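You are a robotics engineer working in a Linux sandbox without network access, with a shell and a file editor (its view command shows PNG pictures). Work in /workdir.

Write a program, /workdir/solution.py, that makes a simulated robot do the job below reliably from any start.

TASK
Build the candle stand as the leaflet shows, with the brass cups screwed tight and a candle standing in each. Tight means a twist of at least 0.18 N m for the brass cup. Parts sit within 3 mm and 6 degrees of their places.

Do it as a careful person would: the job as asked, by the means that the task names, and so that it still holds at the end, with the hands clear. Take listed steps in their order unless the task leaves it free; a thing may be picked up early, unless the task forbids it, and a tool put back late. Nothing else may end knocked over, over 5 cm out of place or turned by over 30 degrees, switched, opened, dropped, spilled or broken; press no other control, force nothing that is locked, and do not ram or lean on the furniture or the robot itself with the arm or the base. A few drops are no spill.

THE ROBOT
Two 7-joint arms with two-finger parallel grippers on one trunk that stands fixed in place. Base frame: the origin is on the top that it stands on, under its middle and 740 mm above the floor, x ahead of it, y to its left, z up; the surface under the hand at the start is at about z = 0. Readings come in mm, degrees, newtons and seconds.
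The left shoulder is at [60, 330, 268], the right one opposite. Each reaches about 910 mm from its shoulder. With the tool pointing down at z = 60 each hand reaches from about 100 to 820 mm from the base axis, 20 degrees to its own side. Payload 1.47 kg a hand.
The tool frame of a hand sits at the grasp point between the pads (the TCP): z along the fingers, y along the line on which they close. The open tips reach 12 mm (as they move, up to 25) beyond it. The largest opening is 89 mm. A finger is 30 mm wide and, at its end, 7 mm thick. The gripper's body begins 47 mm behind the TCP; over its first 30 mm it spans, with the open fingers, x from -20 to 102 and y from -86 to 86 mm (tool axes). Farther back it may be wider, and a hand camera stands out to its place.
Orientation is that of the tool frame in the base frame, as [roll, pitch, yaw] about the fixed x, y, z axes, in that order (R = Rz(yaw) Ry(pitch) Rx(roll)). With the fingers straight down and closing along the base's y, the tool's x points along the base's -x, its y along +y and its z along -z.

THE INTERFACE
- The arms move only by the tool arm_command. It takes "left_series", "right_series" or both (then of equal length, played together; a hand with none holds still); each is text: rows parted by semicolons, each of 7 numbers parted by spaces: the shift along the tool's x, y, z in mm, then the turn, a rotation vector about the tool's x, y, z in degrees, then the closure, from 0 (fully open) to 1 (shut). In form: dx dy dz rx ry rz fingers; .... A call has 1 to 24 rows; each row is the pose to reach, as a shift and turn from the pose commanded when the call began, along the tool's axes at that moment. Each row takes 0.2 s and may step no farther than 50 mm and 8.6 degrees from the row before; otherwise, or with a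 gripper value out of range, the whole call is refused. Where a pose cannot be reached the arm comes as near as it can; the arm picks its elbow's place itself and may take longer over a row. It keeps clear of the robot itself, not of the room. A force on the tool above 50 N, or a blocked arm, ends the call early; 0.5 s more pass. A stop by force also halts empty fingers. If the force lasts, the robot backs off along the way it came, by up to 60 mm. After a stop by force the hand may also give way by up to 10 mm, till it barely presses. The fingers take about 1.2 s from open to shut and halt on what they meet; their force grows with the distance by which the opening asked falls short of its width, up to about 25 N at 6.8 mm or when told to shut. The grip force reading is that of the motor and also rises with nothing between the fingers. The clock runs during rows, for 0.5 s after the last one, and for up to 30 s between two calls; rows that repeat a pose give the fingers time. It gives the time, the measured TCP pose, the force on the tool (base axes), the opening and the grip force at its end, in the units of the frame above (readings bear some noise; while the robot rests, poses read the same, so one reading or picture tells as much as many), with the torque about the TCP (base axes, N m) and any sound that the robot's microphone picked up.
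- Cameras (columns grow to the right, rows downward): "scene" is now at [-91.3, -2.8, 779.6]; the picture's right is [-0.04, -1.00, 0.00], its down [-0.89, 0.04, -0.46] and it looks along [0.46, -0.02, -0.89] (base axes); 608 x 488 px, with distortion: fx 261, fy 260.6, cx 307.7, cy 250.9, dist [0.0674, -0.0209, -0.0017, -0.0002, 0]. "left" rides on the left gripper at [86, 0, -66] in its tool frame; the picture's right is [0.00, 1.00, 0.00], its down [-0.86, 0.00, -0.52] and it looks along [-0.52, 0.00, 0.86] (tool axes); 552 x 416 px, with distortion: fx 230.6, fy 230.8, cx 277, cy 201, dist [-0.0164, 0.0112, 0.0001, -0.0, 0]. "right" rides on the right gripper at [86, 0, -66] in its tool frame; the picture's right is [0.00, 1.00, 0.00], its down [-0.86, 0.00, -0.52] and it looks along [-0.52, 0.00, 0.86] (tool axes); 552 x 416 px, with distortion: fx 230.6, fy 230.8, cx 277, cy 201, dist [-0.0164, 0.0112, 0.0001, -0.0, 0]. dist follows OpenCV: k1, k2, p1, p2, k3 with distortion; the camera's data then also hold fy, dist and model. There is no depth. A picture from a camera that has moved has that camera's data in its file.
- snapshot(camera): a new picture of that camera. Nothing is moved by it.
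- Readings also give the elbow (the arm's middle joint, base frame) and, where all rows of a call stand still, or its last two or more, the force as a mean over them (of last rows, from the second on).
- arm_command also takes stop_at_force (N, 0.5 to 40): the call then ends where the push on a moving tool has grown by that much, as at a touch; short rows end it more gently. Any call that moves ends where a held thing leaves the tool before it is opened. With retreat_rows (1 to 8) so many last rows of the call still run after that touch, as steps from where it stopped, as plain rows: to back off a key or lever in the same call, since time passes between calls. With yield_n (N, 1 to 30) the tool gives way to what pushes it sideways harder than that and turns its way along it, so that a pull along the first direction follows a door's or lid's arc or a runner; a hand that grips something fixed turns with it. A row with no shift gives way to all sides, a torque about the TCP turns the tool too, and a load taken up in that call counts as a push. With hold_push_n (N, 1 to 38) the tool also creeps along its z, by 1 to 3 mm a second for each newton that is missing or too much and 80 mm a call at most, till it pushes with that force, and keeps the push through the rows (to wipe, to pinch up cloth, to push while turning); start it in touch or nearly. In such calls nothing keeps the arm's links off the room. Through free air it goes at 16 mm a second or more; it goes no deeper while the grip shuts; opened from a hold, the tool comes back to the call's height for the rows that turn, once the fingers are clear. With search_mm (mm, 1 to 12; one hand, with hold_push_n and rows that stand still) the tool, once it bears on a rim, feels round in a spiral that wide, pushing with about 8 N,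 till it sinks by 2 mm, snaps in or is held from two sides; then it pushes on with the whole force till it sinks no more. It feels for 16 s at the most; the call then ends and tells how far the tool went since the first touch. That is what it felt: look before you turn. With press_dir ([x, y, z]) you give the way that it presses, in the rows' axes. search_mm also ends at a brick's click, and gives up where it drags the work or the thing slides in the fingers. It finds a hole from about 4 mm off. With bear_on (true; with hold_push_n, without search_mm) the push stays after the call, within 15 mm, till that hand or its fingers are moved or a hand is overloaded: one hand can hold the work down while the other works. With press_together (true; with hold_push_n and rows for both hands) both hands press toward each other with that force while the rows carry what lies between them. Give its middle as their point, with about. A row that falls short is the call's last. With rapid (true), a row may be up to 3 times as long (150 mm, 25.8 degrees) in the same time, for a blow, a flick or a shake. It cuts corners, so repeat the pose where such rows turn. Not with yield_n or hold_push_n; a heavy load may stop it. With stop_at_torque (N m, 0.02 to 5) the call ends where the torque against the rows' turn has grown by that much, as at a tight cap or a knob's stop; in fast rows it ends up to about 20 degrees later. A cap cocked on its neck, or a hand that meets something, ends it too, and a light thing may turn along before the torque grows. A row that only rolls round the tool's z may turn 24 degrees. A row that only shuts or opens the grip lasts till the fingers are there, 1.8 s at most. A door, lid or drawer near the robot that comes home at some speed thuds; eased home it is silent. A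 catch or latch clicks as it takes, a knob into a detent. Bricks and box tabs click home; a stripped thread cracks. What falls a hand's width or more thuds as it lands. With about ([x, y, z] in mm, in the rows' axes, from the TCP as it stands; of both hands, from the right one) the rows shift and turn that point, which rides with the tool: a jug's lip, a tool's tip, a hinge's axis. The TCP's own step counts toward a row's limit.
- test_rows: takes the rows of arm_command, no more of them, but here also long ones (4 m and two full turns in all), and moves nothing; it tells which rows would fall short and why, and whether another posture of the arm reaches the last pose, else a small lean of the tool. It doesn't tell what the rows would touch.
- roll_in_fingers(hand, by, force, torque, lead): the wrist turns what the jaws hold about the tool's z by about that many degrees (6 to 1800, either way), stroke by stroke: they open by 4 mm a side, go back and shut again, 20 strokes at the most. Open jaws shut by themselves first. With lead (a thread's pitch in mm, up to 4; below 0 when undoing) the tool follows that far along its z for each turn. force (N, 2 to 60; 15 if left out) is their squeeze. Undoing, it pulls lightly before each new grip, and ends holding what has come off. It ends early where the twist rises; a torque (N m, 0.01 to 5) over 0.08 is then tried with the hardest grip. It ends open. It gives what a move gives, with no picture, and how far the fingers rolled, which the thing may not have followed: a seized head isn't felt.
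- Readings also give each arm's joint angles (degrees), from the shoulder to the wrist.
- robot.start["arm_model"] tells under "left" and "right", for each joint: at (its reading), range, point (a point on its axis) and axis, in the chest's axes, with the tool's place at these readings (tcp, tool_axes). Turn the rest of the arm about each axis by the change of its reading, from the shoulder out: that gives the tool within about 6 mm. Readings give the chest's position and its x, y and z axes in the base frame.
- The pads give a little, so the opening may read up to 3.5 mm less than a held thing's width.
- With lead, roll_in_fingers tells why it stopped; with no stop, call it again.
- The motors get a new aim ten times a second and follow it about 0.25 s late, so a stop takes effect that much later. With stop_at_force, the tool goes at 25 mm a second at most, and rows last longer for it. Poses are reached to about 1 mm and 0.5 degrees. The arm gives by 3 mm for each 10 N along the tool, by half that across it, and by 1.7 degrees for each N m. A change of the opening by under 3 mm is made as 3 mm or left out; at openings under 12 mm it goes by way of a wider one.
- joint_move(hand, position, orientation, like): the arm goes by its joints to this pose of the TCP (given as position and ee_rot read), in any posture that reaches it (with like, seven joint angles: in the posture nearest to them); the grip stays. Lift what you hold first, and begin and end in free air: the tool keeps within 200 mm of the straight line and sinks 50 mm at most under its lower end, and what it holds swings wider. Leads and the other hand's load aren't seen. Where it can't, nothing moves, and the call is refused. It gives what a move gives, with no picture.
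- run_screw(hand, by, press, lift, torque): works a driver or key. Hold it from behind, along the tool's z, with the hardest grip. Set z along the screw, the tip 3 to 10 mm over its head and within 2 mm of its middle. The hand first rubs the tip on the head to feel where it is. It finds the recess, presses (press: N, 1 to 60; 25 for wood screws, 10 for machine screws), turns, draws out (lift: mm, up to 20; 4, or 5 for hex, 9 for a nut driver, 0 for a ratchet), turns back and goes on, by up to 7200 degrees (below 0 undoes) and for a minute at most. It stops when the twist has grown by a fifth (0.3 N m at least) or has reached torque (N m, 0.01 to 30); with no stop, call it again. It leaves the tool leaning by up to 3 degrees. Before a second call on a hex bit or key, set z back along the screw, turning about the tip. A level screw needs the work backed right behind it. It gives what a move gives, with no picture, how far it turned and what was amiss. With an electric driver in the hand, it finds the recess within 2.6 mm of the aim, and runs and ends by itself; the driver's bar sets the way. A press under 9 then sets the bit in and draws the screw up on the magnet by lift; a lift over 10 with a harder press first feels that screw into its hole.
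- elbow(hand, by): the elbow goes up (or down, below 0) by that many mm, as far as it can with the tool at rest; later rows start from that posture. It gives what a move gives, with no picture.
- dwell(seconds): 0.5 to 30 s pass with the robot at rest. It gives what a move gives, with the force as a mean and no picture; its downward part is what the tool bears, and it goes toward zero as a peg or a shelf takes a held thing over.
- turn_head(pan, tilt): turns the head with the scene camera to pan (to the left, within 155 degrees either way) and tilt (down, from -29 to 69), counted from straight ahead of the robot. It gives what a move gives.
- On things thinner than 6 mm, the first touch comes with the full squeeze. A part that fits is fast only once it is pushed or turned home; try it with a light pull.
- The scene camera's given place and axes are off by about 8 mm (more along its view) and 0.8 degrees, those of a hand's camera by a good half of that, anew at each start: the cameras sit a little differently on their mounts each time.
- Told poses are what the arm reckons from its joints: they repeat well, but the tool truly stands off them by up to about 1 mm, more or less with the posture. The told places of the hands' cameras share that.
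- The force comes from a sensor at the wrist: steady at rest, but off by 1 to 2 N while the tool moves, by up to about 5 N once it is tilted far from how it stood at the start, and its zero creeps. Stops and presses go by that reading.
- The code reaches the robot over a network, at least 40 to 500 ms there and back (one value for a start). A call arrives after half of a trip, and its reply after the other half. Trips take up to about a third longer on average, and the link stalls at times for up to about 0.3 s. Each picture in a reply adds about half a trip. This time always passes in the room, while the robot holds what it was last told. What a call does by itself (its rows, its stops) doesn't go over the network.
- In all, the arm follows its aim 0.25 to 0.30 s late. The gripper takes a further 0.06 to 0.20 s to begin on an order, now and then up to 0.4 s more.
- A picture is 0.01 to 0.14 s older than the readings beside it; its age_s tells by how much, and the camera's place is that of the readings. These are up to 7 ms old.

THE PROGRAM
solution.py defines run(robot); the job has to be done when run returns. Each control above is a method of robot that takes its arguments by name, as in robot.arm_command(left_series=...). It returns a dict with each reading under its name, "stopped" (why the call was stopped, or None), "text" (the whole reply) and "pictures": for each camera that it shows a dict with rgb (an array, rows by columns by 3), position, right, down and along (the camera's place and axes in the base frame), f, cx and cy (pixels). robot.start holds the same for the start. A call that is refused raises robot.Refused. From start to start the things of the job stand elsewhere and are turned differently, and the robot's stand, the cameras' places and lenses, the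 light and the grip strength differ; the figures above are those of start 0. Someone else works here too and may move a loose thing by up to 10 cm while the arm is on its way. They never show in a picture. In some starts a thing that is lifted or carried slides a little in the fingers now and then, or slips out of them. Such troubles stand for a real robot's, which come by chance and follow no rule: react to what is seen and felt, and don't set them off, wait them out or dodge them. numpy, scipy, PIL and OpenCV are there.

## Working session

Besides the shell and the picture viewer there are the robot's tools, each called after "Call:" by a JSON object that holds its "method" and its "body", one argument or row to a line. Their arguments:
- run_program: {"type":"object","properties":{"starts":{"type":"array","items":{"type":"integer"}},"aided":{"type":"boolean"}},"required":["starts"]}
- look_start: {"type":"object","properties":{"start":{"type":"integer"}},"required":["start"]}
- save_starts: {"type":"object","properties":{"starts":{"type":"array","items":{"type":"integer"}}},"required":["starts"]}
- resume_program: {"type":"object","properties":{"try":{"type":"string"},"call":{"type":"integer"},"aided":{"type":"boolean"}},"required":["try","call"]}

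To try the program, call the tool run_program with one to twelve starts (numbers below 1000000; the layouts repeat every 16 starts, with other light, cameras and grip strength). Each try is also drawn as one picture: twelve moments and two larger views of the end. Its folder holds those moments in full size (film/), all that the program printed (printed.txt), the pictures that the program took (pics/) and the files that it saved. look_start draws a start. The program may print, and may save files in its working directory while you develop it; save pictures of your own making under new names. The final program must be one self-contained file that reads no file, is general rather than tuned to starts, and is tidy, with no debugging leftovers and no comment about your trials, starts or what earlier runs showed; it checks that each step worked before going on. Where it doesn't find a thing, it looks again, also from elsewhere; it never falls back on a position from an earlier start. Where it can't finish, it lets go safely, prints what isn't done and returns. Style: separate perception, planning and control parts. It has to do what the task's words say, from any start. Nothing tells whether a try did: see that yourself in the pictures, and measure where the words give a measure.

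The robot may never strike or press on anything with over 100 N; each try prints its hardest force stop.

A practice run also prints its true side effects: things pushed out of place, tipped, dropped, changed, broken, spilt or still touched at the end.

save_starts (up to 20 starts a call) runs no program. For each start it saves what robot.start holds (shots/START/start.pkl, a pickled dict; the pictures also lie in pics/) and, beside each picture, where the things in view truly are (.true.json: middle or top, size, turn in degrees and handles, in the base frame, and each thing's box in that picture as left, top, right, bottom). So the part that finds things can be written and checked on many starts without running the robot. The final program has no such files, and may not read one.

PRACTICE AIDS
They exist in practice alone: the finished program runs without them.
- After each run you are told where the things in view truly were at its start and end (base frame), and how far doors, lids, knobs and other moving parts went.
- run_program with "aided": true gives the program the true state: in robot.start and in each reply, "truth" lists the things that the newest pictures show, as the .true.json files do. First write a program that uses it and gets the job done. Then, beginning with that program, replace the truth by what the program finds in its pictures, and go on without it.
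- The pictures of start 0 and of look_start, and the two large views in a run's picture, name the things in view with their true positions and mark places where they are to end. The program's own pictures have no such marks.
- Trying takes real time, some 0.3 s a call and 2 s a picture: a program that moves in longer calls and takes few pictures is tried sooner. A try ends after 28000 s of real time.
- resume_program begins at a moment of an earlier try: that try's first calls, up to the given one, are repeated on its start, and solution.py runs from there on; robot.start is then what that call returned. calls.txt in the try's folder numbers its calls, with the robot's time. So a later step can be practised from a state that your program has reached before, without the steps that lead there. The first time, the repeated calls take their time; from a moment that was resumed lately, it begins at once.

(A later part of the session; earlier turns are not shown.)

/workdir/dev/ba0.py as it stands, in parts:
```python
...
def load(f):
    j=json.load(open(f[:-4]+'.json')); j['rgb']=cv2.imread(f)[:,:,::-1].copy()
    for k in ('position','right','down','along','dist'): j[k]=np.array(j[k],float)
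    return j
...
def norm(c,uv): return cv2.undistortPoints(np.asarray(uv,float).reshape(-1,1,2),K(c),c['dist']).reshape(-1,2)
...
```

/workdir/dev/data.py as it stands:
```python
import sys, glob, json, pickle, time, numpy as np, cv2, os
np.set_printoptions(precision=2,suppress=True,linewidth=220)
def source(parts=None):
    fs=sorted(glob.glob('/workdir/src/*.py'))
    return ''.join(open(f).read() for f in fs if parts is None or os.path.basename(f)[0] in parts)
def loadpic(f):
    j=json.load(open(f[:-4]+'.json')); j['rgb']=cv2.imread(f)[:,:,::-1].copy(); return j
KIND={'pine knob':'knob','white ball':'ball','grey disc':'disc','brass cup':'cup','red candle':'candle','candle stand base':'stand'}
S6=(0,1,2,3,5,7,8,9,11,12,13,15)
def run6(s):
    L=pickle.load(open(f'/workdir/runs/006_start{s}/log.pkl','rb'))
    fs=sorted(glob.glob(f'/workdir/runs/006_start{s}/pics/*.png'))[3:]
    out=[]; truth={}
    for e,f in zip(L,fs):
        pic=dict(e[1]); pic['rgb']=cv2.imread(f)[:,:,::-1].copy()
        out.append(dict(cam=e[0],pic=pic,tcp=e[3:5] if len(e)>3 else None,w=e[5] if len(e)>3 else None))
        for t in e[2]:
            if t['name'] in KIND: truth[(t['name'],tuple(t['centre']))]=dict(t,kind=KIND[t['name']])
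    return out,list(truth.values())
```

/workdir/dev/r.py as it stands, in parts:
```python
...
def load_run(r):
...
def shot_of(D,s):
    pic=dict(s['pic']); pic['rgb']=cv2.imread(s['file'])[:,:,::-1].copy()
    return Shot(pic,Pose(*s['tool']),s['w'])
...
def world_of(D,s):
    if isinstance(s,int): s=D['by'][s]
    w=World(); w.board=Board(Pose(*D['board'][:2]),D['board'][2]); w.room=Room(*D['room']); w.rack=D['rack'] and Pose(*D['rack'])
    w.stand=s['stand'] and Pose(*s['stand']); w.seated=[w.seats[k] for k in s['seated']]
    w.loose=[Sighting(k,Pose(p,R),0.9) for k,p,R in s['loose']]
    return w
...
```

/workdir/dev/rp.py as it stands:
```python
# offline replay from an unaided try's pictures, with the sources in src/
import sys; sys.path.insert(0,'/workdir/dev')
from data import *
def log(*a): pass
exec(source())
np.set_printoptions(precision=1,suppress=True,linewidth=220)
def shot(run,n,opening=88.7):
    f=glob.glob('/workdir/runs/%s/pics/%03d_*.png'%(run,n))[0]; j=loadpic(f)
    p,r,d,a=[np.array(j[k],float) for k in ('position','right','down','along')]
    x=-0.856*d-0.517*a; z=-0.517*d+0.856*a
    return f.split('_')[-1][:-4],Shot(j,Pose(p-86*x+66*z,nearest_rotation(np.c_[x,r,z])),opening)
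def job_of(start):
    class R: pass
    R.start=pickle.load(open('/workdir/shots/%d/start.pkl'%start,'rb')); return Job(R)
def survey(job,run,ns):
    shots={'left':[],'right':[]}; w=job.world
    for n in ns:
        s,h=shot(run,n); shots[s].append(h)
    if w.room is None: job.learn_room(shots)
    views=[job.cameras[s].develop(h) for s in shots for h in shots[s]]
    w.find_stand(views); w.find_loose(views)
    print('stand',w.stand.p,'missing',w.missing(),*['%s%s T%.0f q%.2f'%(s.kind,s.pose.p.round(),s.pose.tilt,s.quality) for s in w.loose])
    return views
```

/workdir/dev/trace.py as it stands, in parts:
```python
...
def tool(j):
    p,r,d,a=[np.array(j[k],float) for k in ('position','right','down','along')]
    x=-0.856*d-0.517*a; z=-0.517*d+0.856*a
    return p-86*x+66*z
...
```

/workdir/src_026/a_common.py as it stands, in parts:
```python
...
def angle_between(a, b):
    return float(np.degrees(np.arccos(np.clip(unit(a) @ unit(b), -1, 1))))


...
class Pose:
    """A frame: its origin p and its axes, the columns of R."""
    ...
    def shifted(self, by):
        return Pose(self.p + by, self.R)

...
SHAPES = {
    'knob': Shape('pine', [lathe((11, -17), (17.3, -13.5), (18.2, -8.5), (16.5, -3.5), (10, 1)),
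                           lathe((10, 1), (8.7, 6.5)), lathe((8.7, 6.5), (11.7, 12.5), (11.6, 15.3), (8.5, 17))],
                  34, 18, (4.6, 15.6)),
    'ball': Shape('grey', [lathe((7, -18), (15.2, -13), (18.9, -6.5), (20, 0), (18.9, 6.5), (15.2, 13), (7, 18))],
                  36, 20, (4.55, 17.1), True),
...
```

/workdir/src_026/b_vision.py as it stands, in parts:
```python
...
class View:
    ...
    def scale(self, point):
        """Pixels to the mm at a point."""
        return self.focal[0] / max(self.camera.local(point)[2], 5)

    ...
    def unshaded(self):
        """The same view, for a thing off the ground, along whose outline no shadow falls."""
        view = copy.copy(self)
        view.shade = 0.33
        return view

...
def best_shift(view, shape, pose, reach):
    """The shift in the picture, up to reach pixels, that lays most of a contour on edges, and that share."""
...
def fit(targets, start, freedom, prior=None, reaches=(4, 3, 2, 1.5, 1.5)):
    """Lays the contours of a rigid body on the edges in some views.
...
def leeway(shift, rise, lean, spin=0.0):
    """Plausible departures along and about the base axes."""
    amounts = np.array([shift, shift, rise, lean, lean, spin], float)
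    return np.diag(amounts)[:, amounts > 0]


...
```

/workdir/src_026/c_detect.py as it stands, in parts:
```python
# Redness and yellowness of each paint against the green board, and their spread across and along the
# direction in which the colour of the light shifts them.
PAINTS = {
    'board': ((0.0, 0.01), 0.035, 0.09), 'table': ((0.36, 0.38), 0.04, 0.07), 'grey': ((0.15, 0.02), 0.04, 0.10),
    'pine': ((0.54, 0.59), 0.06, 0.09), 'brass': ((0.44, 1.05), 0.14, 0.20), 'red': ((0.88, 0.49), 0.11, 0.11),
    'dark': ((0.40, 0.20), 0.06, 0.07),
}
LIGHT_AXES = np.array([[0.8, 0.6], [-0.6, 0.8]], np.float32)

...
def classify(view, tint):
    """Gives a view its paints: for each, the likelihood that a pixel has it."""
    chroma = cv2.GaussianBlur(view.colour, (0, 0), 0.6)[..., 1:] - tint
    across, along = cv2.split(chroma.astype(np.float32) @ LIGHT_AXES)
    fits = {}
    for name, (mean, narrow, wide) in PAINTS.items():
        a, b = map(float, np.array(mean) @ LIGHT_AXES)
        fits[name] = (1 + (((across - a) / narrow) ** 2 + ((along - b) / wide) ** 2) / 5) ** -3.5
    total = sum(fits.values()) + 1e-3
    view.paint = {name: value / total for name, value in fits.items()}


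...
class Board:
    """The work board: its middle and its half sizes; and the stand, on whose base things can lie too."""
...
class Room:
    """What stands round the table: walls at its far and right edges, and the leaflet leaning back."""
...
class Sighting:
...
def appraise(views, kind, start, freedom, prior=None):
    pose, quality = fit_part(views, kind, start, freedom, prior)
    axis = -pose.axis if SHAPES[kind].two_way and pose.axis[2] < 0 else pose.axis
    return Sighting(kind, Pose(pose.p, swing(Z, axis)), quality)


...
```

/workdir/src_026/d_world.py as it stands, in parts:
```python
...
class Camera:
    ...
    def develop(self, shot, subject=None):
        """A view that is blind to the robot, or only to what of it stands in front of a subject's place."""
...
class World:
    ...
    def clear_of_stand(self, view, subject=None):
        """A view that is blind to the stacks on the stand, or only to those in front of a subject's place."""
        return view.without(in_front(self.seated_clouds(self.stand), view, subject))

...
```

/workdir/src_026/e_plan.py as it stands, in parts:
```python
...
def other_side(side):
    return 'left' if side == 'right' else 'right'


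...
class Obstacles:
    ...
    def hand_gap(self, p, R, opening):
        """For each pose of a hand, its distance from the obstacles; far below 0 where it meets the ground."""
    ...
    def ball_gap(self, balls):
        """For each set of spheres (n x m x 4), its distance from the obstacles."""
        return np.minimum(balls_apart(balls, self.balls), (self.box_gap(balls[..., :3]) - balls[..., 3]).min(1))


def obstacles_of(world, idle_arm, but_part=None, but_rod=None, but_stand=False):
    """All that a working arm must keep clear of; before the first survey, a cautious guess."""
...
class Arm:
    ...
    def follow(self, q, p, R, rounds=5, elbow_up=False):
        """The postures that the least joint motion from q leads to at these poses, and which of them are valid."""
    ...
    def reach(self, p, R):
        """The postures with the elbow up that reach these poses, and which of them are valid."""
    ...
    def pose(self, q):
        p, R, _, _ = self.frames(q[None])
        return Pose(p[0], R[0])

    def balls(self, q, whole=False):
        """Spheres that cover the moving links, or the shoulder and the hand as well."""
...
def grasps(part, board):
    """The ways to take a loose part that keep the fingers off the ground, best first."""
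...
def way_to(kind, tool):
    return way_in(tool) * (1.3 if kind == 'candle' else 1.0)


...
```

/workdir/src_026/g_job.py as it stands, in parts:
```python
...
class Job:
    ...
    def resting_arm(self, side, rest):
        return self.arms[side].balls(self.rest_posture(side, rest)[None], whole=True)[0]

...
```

View /workdir/dev/v.png

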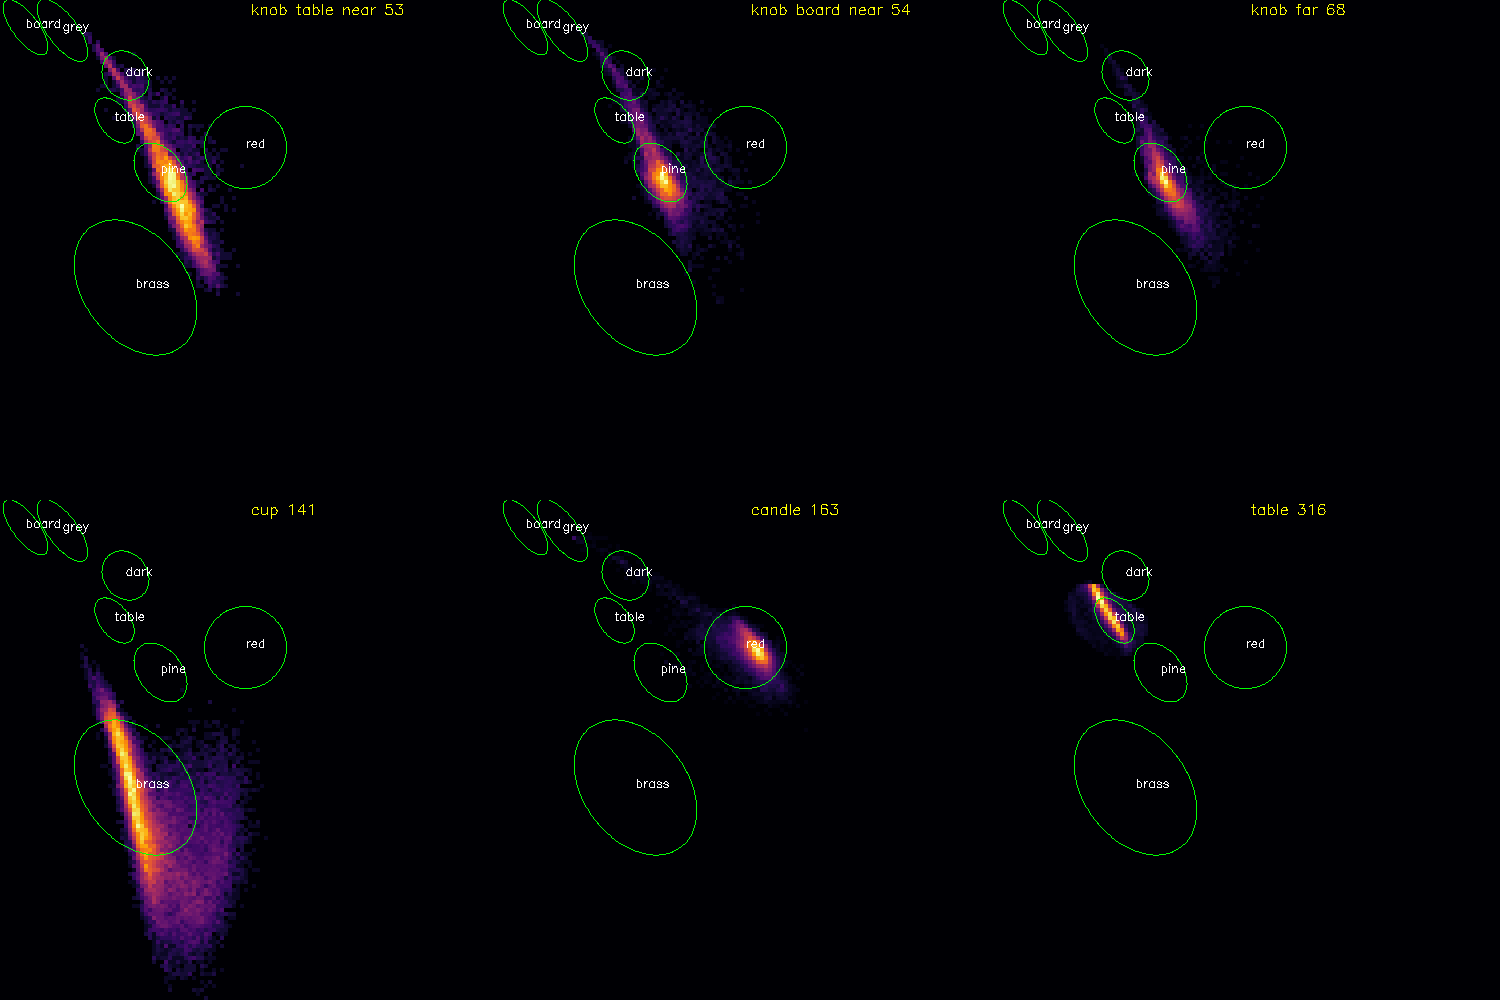

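```bash
cd /workdir && python3 - <<'EOF'
p='src/c_detect.py'; s=open(p).read()
def rep(a,b):
    global s
    assert s.count(a)==1,a
    s=s.replace(a,b)
rep('''# direction in which the colour of the light shifts them.
PAINTS = {
    'board': ((0.0, 0.01), 0.035, 0.09), 'table': ((0.36, 0.38), 0.04, 0.07), 'grey': ((0.15, 0.02), 0.04, 0.10),
    'pine': ((0.54, 0.59), 0.06, 0.09), 'brass': ((0.44, 1.05), 0.14, 0.20), 'red': ((0.88, 0.49), 0.11, 0.11),
    'dark': ((0.40, 0.20), 0.06, 0.07),
}
''','''# direction in which the colour of the light shifts them. Pine is paler where it shines and deeper in its shade.
PAINTS = [
    ('board', (0.0, 0.01), 0.035, 0.09), ('table', (0.36, 0.38), 0.04, 0.07), ('grey', (0.15, 0.02), 0.04, 0.10),
    ('pine', (0.54, 0.59), 0.06, 0.09), ('pine', (0.51, 0.45), 0.03, 0.06), ('pine', (0.65, 0.80), 0.045, 0.11),
    ('brass', (0.44, 1.05), 0.14, 0.20), ('red', (0.88, 0.49), 0.11, 0.11), ('dark', (0.40, 0.20), 0.06, 0.07),
]
''')
rep('''    for name, (mean, narrow, wide) in PAINTS.items():
        a, b = map(float, np.array(mean) @ LIGHT_AXES)
        fits[name] = (1 + (((across - a) / narrow) ** 2 + ((along - b) / wide) ** 2) / 5) ** -3.5
''','''    for name, mean, narrow, wide in PAINTS:
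        a, b = map(float, np.array(mean) @ LIGHT_AXES)
        away = ((across - a) / narrow) ** 2 + ((along - b) / wide) ** 2
        fits[name] = np.maximum((1 + away / 5) ** -3.5, fits.get(name, 0))
''')
open(p,'w').write(s)
EOF
cd dev && cat > y9.py <<'EOF'
from r import *
import r
r.VERB=False
ev=pickle.load(open('ev.pkl','rb')); rng=np.random.default_rng(0); Ds={}
NEW=list(PAINTS); OLD=[p for k,p in enumerate(NEW) if k not in (4,5)]
import collections
res=collections.defaultdict(list)
for x in ev:
    if x['tilt'] and x['kind']!='ball' or x['off']>5: continue
    grp=(x['kind'],'shallow' if x['elev']<45 else 'near' if x['dist']<190 else 'far','table' if x['table'] else 'board')
    if grp[1]!='shallow' and not (x['kind']=='knob' and x['table']) and rng.random()>0.25: continue
    D=Ds.get(x['run']) or Ds.setdefault(x['run'],load_run(x['run'])); s=D['by'][x['n']]; w=world_of(D,s); cam=D['cam'][s['side']]
    part=w.loose[x['k']]; row=[]
    for paints,rises in ((OLD,(0.15,)),(NEW,(0.15,1.0,-1))):
        PAINTS[:]=paints
        v=w.clear_of_stand(cam.develop(shot_of(D,s),part.pose.p),part.pose.p)
        for rise in rises:
            lean=8 if part.kind=='ball' else 0
            start=part.pose
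            if rise<0:
                shift,_=best_shift(v,SHAPES[part.kind],start,6.0); start=start.shifted(v.camera.R[:,:2]@shift/v.scale(start.p)); rise=1.0
            seen=appraise([v],part.kind,start,leeway(5,rise,lean),part.pose)
            e=fit([(v.unshaded(),SHAPES[part.kind])],seen.pose,leeway(0.1,0,0),reaches=(1.5,))[1]
            row.append((seen.quality,e,np.linalg.norm((seen.pose.p-x['true'])[:2]),abs(seen.pose.p[2]-x['true'][2])))
    res[grp].append(row)
    if x['run'][:3]=='028' and grp[2]=='table': print(x['n'],np.array(row))
for g in sorted(res):
    a=np.array(res[g]); print(*g,len(a))
    for k,name in enumerate(('old','paint','rise1','shift+rise1')):
        print('   %-12s q min %.2f med %.2f | e min %.2f med %.2f | dxy med %.1f max %.1f | dz med %.1f max %.1f'%(name,a[:,k,0].min(),np.median(a[:,k,0]),a[:,k,1].min(),np.median(a[:,k,1]),np.median(a[:,k,2]),a[:,k,2].max(),np.median(a[:,k,3]),a[:,k,3].max()))
EOF
python3 y9.py
```

```text
29 [[0.42 0.61 2.17 0.19]
 [0.67 0.75 2.03 0.17]
 [0.68 0.74 1.47 0.4 ]
 [0.67 0.74 1.46 0.41]]
30 [[0.27 0.36 5.21 0.19]
 [0.56 0.57 1.74 0.12]
 [0.57 0.58 1.01 0.38]
 [0.57 0.57 0.96 0.39]]
ball far board 45
   old          q min 0.90 med 1.00 | e min 0.92 med 1.00 | dxy med 0.7 max 1.6 | dz med 0.3 max 1.5
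   paint        q min 0.90 med 1.00 | e min 0.92 med 1.00 | dxy med 0.7 max 1.6 | dz med 0.3 max 1.5
   rise1        q min 0.90 med 1.00 | e min 0.92 med 1.00 | dxy med 0.7 max 1.6 | dz med 0.4 max 1.4
   shift+rise1  q min 0.90 med 1.00 | e min 0.92 med 1.00 | dxy med 0.7 max 1.6 | dz med 0.4 max 1.4
ball far table 10
   old          q min 0.81 med 0.95 | e min 0.84 med 0.98 | dxy med 0.8 max 1.5 | dz med 0.2 max 0.6
   paint        q min 0.81 med 0.95 | e min 0.84 med 0.98 | dxy med 0.8 max 1.5 | dz med 0.2 max 0.6
   rise1        q min 0.83 med 0.95 | e min 0.85 med 0.98 | dxy med 0.9 max 1.5 | dz med 0.2 max 1.2
   shift+rise1  q min 0.83 med 0.95 | e min 0.85 med 0.98 | dxy med 0.9 max 1.5 | dz med 0.2 max 1.2
ball near board 43
   old          q min 0.85 med 0.97 | e min 0.84 med 0.97 | dxy med 0.7 max 2.1 | dz med 0.4 max 1.3
   paint        q min 0.85 med 0.97 | e min 0.84 med 0.97 | dxy med 0.7 max 2.1 | dz med 0.4 max 1.3
   rise1        q min 0.85 med 0.97 | e min 0.85 med 0.98 | dxy med 0.7 max 2.3 | dz med 0.7 max 1.8
   shift+rise1  q min 0.85 med 0.97 | e min 0.85 med 0.98 | dxy med 0.7 max 2.3 | dz med 0.7 max 1.8
ball near table 6
   old          q min 0.72 med 0.99 | e min 0.75 med 0.99 | dxy med 0.6 max 1.6 | dz med 0.6 max 0.7
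   paint        q min 0.72 med 0.99 | e min 0.75 med 0.99 | dxy med 0.6 max 1.6 | dz med 0.6 max 0.7
   rise1        q min 0.80 med 0.99 | e min 0.85 med 0.99 | dxy med 0.7 max 1.7 | dz med 0.5 max 2.3
   shift+rise1  q min 0.80 med 0.99 | e min 0.85 med 0.99 | dxy med 0.7 max 1.7 | dz med 0.4 max 2.3
ball shallow board 6
   old          q min 0.72 med 0.93 | e min 0.75 med 0.95 | dxy med 1.3 max 2.4 | dz med 0.1 max 0.4
   paint        q min 0.72 med 0.93 | e min 0.75 med 0.95 | dxy med 1.3 max 2.4 | dz med 0.1 max 0.4
   rise1        q min 0.90 med 0.95 | e min 0.93 med 0.96 | dxy med 1.3 max 1.9 | dz med 0.4 max 1.1
   shift+rise1  q min 0.90 med 0.95 | e min 0.92 med 0.96 | dxy med 1.3 max 1.9 | dz med 0.4 max 1.1
ball shallow table 21
   old          q min 0.52 med 0.70 | e min 0.57 med 0.78 | dxy med 1.2 max 2.1 | dz med 0.1 max 0.6
   paint        q min 0.52 med 0.70 | e min 0.57 med 0.78 | dxy med 1.2 max 2.1 | dz med 0.1 max 0.6
   rise1        q min 0.51 med 0.72 | e min 0.61 med 0.82 | dxy med 1.3 max 2.8 | dz med 0.6 max 1.1
   shift+rise1  q min 0.51 med 0.72 | e min 0.61 med 0.82 | dxy med 1.3 max 2.8 | dz med 0.6 max 1.2
cup far board 51
   old          q min 0.87 med 0.90 | e min 0.86 med 0.89 | dxy med 0.7 max 2.0 | dz med 0.1 max 1.1
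   paint        q min 0.87 med 0.90 | e min 0.86 med 0.89 | dxy med 0.7 max 2.0 | dz med 0.1 max 1.1
   rise1        q min 0.88 med 0.90 | e min 0.86 med 0.89 | dxy med 0.7 max 2.0 | dz med 0.2 max 1.3
   shift+rise1  q min 0.87 med 0.90 | e min 0.86 med 0.89 | dxy med 0.7 max 2.0 | dz med 0.2 max 1.3
cup near board 50
   old          q min 0.86 med 0.97 | e min 0.81 med 0.93 | dxy med 0.6 max 1.7 | dz med 0.2 max 0.6
   paint        q min 0.86 med 0.97 | e min 0.81 med 0.93 | dxy med 0.6 max 1.7 | dz med 0.2 max 0.6
   rise1        q min 0.89 med 0.99 | e min 0.80 med 0.94 | dxy med 0.7 max 2.1 | dz med 0.9 max 2.1
   shift+rise1  q min 0.88 med 0.99 | e min 0.80 med 0.94 | dxy med 0.7 max 2.1 | dz med 0.9 max 2.1
disc far board 20
   old          q min 0.78 med 0.92 | e min 0.79 med 0.90 | dxy med 0.9 max 2.4 | dz med 0.1 max 0.5
   paint        q min 0.78 med 0.92 | e min 0.79 med 0.90 | dxy med 0.9 max 2.4 | dz med 0.1 max 0.5
   rise1        q min 0.78 med 0.93 | e min 0.81 med 0.90 | dxy med 0.8 max 2.4 | dz med 0.4 max 1.1
   shift+rise1  q min 0.78 med 0.93 | e min 0.81 med 0.90 | dxy med 0.9 max 2.4 | dz med 0.4 max 1.1
disc far table 6
   old          q min 0.82 med 0.97 | e min 0.84 med 0.88 | dxy med 0.5 max 1.8 | dz med 0.2 max 0.3
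   paint        q min 0.82 med 0.97 | e min 0.84 med 0.88 | dxy med 0.5 max 1.8 | dz med 0.2 max 0.3
   rise1        q min 0.82 med 0.97 | e min 0.84 med 0.88 | dxy med 0.4 max 1.9 | dz med 0.2 max 0.6
   shift+rise1  q min 0.82 med 0.97 | e min 0.83 med 0.88 | dxy med 0.4 max 1.9 | dz med 0.2 max 0.6
disc near board 19
   old          q min 0.67 med 0.89 | e min 0.72 med 0.92 | dxy med 1.0 max 2.1 | dz med 0.2 max 0.5
   paint        q min 0.67 med 0.89 | e min 0.72 med 0.92 | dxy med 1.0 max 2.1 | dz med 0.2 max 0.5
   rise1        q min 0.74 med 0.90 | e min 0.78 med 0.93 | dxy med 1.3 max 2.3 | dz med 0.4 max 1.7
   shift+rise1  q min 0.74 med 0.90 | e min 0.79 med 0.93 | dxy med 1.3 max 2.3 | dz med 0.4 max 1.7
disc near table 5
   old          q min 0.85 med 0.94 | e min 0.80 med 0.91 | dxy med 0.8 max 2.0 | dz med 0.1 max 1.1
   paint        q min 0.85 med 0.94 | e min 0.80 med 0.91 | dxy med 0.8 max 2.0 | dz med 0.1 max 1.1
   rise1        q min 0.88 med 0.96 | e min 0.83 med 0.92 | dxy med 1.6 max 2.1 | dz med 1.0 max 1.4
   shift+rise1  q min 0.88 med 0.95 | e min 0.82 med 0.92 | dxy med 1.6 max 2.1 | dz med 0.9 max 1.4
disc shallow board 17
   old          q min 0.79 med 0.89 | e min 0.82 med 0.93 | dxy med 1.4 max 2.1 | dz med 0.2 max 0.6
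   paint        q min 0.79 med 0.89 | e min 0.82 med 0.93 | dxy med 1.4 max 2.1 | dz med 0.2 max 0.6
   rise1        q min 0.84 med 0.92 | e min 0.88 med 0.94 | dxy med 1.3 max 3.0 | dz med 0.5 max 2.1
   shift+rise1  q min 0.83 med 0.91 | e min 0.88 med 0.94 | dxy med 1.3 max 3.0 | dz med 0.5 max 2.1
disc shallow table 10
   old          q min 0.74 med 0.80 | e min 0.79 med 0.90 | dxy med 1.6 max 2.4 | dz med 0.1 max 0.4
   paint        q min 0.74 med 0.80 | e min 0.79 med 0.90 | dxy med 1.6 max 2.4 | dz med 0.1 max 0.4
   rise1        q min 0.75 med 0.83 | e min 0.82 med 0.91 | dxy med 1.6 max 2.3 | dz med 0.5 max 1.9
   shift+rise1  q min 0.75 med 0.83 | e min 0.83 med 0.91 | dxy med 1.6 max 2.3 | dz med 0.5 max 1.9
knob far board 42
   old          q min 0.95 med 0.99 | e min 0.95 med 0.99 | dxy med 0.7 max 2.5 | dz med 0.1 max 0.8
   paint        q min 0.95 med 0.99 | e min 0.95 med 0.99 | dxy med 0.7 max 2.5 | dz med 0.1 max 0.8
   rise1        q min 0.96 med 0.99 | e min 0.95 med 0.99 | dxy med 0.7 max 2.5 | dz med 0.3 max 0.9
   shift+rise1  q min 0.96 med 0.99 | e min 0.95 med 0.99 | dxy med 0.7 max 2.5 | dz med 0.3 max 0.8
knob far table 53
   old          q min 0.64 med 0.87 | e min 0.70 med 0.90 | dxy med 0.8 max 2.4 | dz med 0.1 max 3.2
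   paint        q min 0.74 med 0.92 | e min 0.75 med 0.91 | dxy med 0.9 max 2.4 | dz med 0.1 max 3.2
   rise1        q min 0.75 med 0.93 | e min 0.77 med 0.92 | dxy med 1.0 max 2.4 | dz med 0.4 max 3.0
   shift+rise1  q min 0.75 med 0.93 | e min 0.75 med 0.92 | dxy med 1.0 max 2.4 | dz med 0.4 max 3.0
knob near board 42
   old          q min 0.53 med 0.91 | e min 0.75 med 0.92 | dxy med 0.7 max 2.0 | dz med 0.1 max 0.8
   paint        q min 0.64 med 0.91 | e min 0.75 med 0.92 | dxy med 0.7 max 2.0 | dz med 0.1 max 0.8
   rise1        q min 0.64 med 0.91 | e min 0.75 med 0.92 | dxy med 0.7 max 2.0 | dz med 0.5 max 1.1
   shift+rise1  q min 0.64 med 0.91 | e min 0.76 med 0.92 | dxy med 0.7 max 1.9 | dz med 0.5 max 1.2
knob near table 27
   old          q min 0.08 med 0.74 | e min 0.16 med 0.81 | dxy med 0.8 max 3.4 | dz med 0.1 max 3.1
   paint        q min 0.16 med 0.85 | e min 0.20 med 0.88 | dxy med 0.8 max 3.2 | dz med 0.1 max 3.1
   rise1        q min 0.16 med 0.86 | e min 0.20 med 0.90 | dxy med 0.8 max 3.1 | dz med 0.6 max 3.0
   shift+rise1  q min 0.13 med 0.87 | e min 0.19 med 0.89 | dxy med 0.8 max 5.0 | dz med 0.6 max 3.1
knob shallow table 27
   old          q min 0.27 med 0.42 | e min 0.36 med 0.63 | dxy med 0.7 max 5.2 | dz med 0.1 max 0.2
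   paint        q min 0.56 med 0.67 | e min 0.57 med 0.75 | dxy med 0.8 max 2.0 | dz med 0.1 max 0.3
   rise1        q min 0.57 med 0.70 | e min 0.58 med 0.76 | dxy med 0.8 max 1.3 | dz med 0.4 max 2.0
   shift+rise1  q min 0.57 med 0.70 | e min 0.57 med 0.78 | dxy med 0.8 max 1.3 | dz med 0.4 max 1.9
```

```bash
cd /workdir/dev && cat > z1.py <<'EOF'
from rp import *
def w217():
    job=job_of(217); w=job.world
    bp,bR,half,room,sp,sR,loose=pickle.load(open('/workdir/dev/w217.pkl','rb'))
    w.board=Board(Pose(bp,bR),half); w.room=Room(*room); w.stand=Pose(sp,sR); w.loose=[Sighting(k,Pose(p,R),0.9) for k,p,R in loose]; w.seated=w.seats[:2]
    return job,w
if __name__=='__main__':
  job,w=w217()
  part=[p for p in w.loose if p.kind=='knob'][0]
  for side in ('left','right'):
    arm=job.arms[side]; ob=obstacles_of(w,job.resting_arm(other_side(side),0),but_part=part)
    G=grasps(part,w.ground); print(side,len(G),part.pose.p)
    p,R=np.array([g.tool.p for g in G]),np.array([g.tool.R for g in G]); near=p+np.array([way_to('knob',g.tool) for g in G])
    hover=np.c_[near[:,:2],np.maximum(near[:,2]+20,ob.top+25+45)]
    q,valid=arm.reach(hover,R); qs=[q]; vs=[valid]; hg=[ob.hand_gap(hover,R,54)]; ag=[ob.ball_gap(arm.balls(q))]
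    for place in [hover+(near-hover)*k for k in (0.34,0.67,1)]+[near+(p-near)*k for k in (0.4,0.7,1)]:
        q,v=arm.follow(q,place,R); qs.append(q); vs.append(v); hg.append(ob.hand_gap(place,R,54)); ag.append(ob.ball_gap(arm.balls(q)))
    vs,hg,ag=np.array(vs),np.array(hg),np.array(ag)
    order=np.argsort(-np.minimum(hg.min(0),ag.min(0)))[:16]
    for k in order:
        g=G[k]; print('lean %.0f head %.0f cost %.1f'%(angle_between(g.tool.axis,-Z),np.degrees(np.arctan2(*(-g.tool.R[1::-1,0]))),g.cost),vs[:,k]*1,'hand',hg[:,k].round(),'arm',ag[:,k].round(),qs[-1][k].round())
EOF
python3 z1.py
```

```text
left 240 [ 42.4 232.7  16.8]
lean 30 head 90 cost 9.2 [1 1 1 1 1 1 0] hand [14. 10. 14.  2.  2.  6. 14.] arm [59. 53. 49. 33. 27. 25. 25.] [ 95. -21.   0. 176.   3.  55.   3.]
lean 30 head 75 cost 9.2 [1 1 1 1 1 1 0] hand [17. 13. 17.  3.  1.  4. 11.] arm [42. 37. 33. 31. 28. 26. 26.] [103. -21.  -0. 176.  -2.  55.  -1.]
lean 30 head 105 cost 9.2 [1 1 1 1 0 0 0] hand [ 6.  2.  6. -6. -6. -1.  6.] arm [80. 77. 49. 28. 23. 21. 21.] [ 87. -23.   1. 177.   8.  55.   6.]
lean 30 head 60 cost 9.2 [1 1 1 1 1 0 0] hand [ 9.  5.  9. -5. -7. -3.  2.] arm [40. 37. 35. 30. 25. 23. 23.] [111. -22.  -1. 177.  -6.  55.  -5.]
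lean 30 head 45 cost 9.2 [1 1 1 1 0 0 0] hand [  1.  -3.   1.  -9. -12. -10.  -4.] arm [55. 55. 45. 24. 18. 16. 16.] [119. -24.  -1. 178. -11.  55.  -9.]
lean 23 head 75 cost 8.2 [1 1 1 0 0 0 0] hand [16. 11. 13.  1. -0.  4. 10.] arm [ 74.  62.  29.   2.  -6. -10. -12.] [102. -35.  -0. 183.  -1.  54.  -2.]
lean 30 head 120 cost 9.2 [1 1 1 0 0 0 0] hand [ -1.  -5.  -1. -12. -12.  -9.  -2.] arm [81. 71. 42. 20. 15. 13. 13.] [ 79. -25.   2. 179.  13.  55.  10.]
lean 23 head 90 cost 8.2 [1 1 1 0 0 0 0] hand [13.  8. 12. -0.  1.  6. 12.] arm [ 83.  61.  28.   2.  -7. -11. -13.] [ 96. -35.   0. 183.   3.  54.   4.]
lean 23 head 60 cost 8.2 [1 1 1 0 0 0 0] hand [ 8.  4.  8. -7. -8. -4.  1.] arm [ 72.  60.  26.  -0.  -9. -13. -15.] [109. -36.  -1. 184.  -6.  54.  -7.]
lean 30 head -45 cost 9.2 [1 1 1 0 0 0 0] hand [ -5.  -7.  -5. -14. -17. -16. -14.] arm [82. 62. 31.  9.  3.  0.  0.] [  71.  -28.    2.  181.   18.   55. -166.]
lean 30 head 135 cost 9.2 [1 1 1 0 0 0 0] hand [ -5.  -7.  -5. -14. -17. -16. -14.] arm [82. 62. 31.  9.  3.  0.  1.] [ 71. -28.   2. 181.  18.  55.  14.]
lean 23 head 105 cost 8.2 [1 1 1 0 0 0 0] hand [ 5.  0.  5. -8. -7. -2.  4.] arm [ 83.  59.  25.  -2. -11. -15. -17.] [ 89. -37.   1. 184.   7.  55.   9.]
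lean 30 head -150 cost 9.2 [1 1 1 0 0 0 0] hand [ -4.  -8.  -7. -12. -15. -16. -17.] arm [81. 65. 35. 13.  8.  5.  5.] [126. -27.  -2. 180. -16.  55. 167.]
lean 30 head 30 cost 9.2 [1 1 1 0 0 0 0] hand [ -4.  -7.  -4. -12. -15. -16. -17.] arm [81. 65. 35. 14.  8.  5.  5.] [126. -27.  -2. 180. -16.  55. -13.]
lean 30 head -60 cost 9.2 [1 0 0 0 0 0 0] hand [ -1. -18. -15. -18. -20. -21. -18.] arm [81. 71. 42. 20. 15. 13. 12.] [  79.  -25.    2.  179.   13.   55. -170.]
lean 22 head 45 cost 8.2 [1 1 1 0 0 0 0] hand [  1.  -4.   1. -11. -14. -11.  -9.] arm [ 81.  56.  22.  -6. -15. -20. -21.] [116. -38.  -1. 185. -10.  55. -13.]
right 240 [ 42.4 232.7  16.8]
lean 30 head 75 cost 9.2 [1 1 1 1 1 1 1] hand [12. 11. 17.  3.  1.  4. 11.] arm [ 7.  9. 14. 19. 16. 12.  4.] [ 109.   30.  -24.  125.  -57.   -4. -105.]
lean 23 head 75 cost 8.2 [1 1 1 1 1 1 1] hand [11. -5.  4.  1. -0.  4. 10.] arm [13. 11. 11. 10.  9.  6.  5.] [  98.   28.   -8.  125.  -25.    7. -139.]
lean 23 head 90 cost 8.2 [0 0 0 0 0 0 0] hand [ 8. -6.  3. -0.  1.  6. 12.] arm [22. 18. 13.  8.  7.  5.  4.] [  93.   27.   -1.  127.   -3.    3. -175.]
lean 30 head 60 cost 9.2 [1 1 1 1 1 1 1] hand [ 6.  5.  9. -5. -7. -3.  2.] arm [-2. -1.  2.  4.  3.  1. -1.] [103.  28. -12. 122. -65.  11. -85.]
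lean 30 head 90 cost 9.2 [0 0 0 0 0 0 0] hand [10. 10. 14.  2.  2.  6. 14.] arm [11.  7.  2. -3. -4. -7. -8.] [  95.   28.   -5.  132.   -7.  -10. -171.]
lean 23 head 60 cost 8.2 [1 1 1 1 1 1 1] hand [ 4. -8.  0. -7. -8. -4.  1.] arm [ 4.  3.  4.  2.  2.  0. -1.] [ 100.   28.   -8.  122.  -36.   14. -113.]
lean 23 head 105 cost 8.2 [1 1 1 1 1 1 1] hand [ 1. -9. -1. -8. -7. -2.  4.] arm [31. 24. 17. 10.  7.  6.  4.] [ 86.  28.   7. 126.  20.   5. 147.]
lean 30 head 120 cost 9.2 [1 1 1 1 1 1 1] hand [ -6.  -5.  -1. -12. -12.  -9.  -2.] arm [41. 30. 20. 13. 10. 11. 11.] [ 80.  28.  14. 123.  66.   8.  88.]
lean 22 head 120 cost 8.2 [1 1 1 1 1 1 1] hand [ -9. -10.  -2. -13. -14. -10.  -6.] arm [43. 36. 29. 21. 19. 17. 16.] [ 84.  28.   8. 122.  35.  12. 118.]
lean 22 head 45 cost 8.2 [1 1 1 1 1 1 1] hand [ -5. -10.  -2. -11. -14. -11.  -9.] arm [-3. -3. -6. -8. -9. -8. -9.] [100.  29.  -6. 118. -38.  23. -96.]
lean 30 head 135 cost 9.2 [1 1 1 1 1 1 1] hand [-17.  -7.  -5. -14. -17. -16. -14.] arm [63. 54. 42. 39. 38. 36. 36.] [ 81.  28.   8. 120.  60.  20.  78.]
lean 15 head 75 cost 6.8 [1 1 1 1 1 1 1] hand [  2. -18.  -9.  -3.  -4.  -0.   0.] arm [20. 18. 13.  9.  9.  7.  6.] [  94.   28.   -2.  120.  -11.   18. -153.]
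lean 30 head 45 cost 9.2 [1 1 1 1 1 1 1] hand [ -3.  -3.   1.  -9. -12. -10.  -4.] arm [-18. -17. -14. -17. -17. -17. -18.] [102.  29.  -7. 119. -58.  23. -77.]
lean 30 head 105 cost 9.2 [1 1 1 1 1 1 1] hand [ 3.  2.  6. -6. -6. -1.  6.] arm [ 20.   9.  -3. -12. -17. -16. -19.] [ 74.  30.  24. 127.  48.  -7. 118.]
lean 15 head 90 cost 6.8 [0 0 0 0 0 0 0] hand [  1. -19. -11.  -4.  -5.  -1.  -1.] arm [24. 24. 18. 13. 12. 11.  9.] [  92.   28.   -0.  121.   -1.   16. -177.]
lean 15 head 120 cost 6.8 [1 1 1 1 1 1 1] hand [-16. -20. -13. -13. -13. -11. -12.] arm [24. 33. 13.  8. 11. 16. 19.] [ 88.  29.   3. 118.  17.  21. 136.]
```

```bash
cd /workdir; ls; wc -l src/*.py; diff -r src src_026 | head -80; cat dev/build.py
```

```text
dev
pics
runs
shots
solution.py
src
src_013
src_014
src_016
src_017
src_018
src_021
src_025
src_026
start0
   195 src/a_common.py
   220 src/b_vision.py
   394 src/c_detect.py
   265 src/d_world.py
   649 src/e_plan.py
   135 src/f_control.py
   567 src/g_job.py
  2425 total
diff -r src/c_detect.py src_026/c_detect.py
4,9c4,9
< # direction in which the colour of the light shifts them. Pine is paler where it shines and deeper in its shade.
< PAINTS = [
<     ('board', (0.0, 0.01), 0.035, 0.09), ('table', (0.36, 0.38), 0.04, 0.07), ('grey', (0.15, 0.02), 0.04, 0.10),
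<     ('pine', (0.54, 0.59), 0.06, 0.09), ('pine', (0.51, 0.45), 0.03, 0.06), ('pine', (0.65, 0.80), 0.045, 0.11),
<     ('brass', (0.44, 1.05), 0.14, 0.20), ('red', (0.88, 0.49), 0.11, 0.11), ('dark', (0.40, 0.20), 0.06, 0.07),
< ]
---
> # direction in which the colour of the light shifts them.
> PAINTS = {
>     'board': ((0.0, 0.01), 0.035, 0.09), 'table': ((0.36, 0.38), 0.04, 0.07), 'grey': ((0.15, 0.02), 0.04, 0.10),
>     'pine': ((0.54, 0.59), 0.06, 0.09), 'brass': ((0.44, 1.05), 0.14, 0.20), 'red': ((0.88, 0.49), 0.11, 0.11),
>     'dark': ((0.40, 0.20), 0.06, 0.07),
> }
26c26
<     for name, mean, narrow, wide in PAINTS:
---
>     for name, (mean, narrow, wide) in PAINTS.items():
28,29c28
<         away = ((across - a) / narrow) ** 2 + ((along - b) / wide) ** 2
<         fits[name] = np.maximum((1 + away / 5) ** -3.5, fits.get(name, 0))
---
>         fits[name] = (1 + (((across - a) / narrow) ** 2 + ((along - b) / wide) ** 2) / 5) ** -3.5
import sys,glob,re
src=''.join(open(f).read() for f in sorted(glob.glob('/workdir/src/*.py')))
if 'final' in sys.argv: src=''.join(l for l in src.splitlines(True) if not l.rstrip().endswith('#DEV'))
else: src+=open('/workdir/dev/hook.py').read()+''.join(open(a).read() for a in sys.argv[1:])
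open('/workdir/solution.py','w').write(src); compile(src,'solution.py','exec'); print(len(src.splitlines()),'lines')
```

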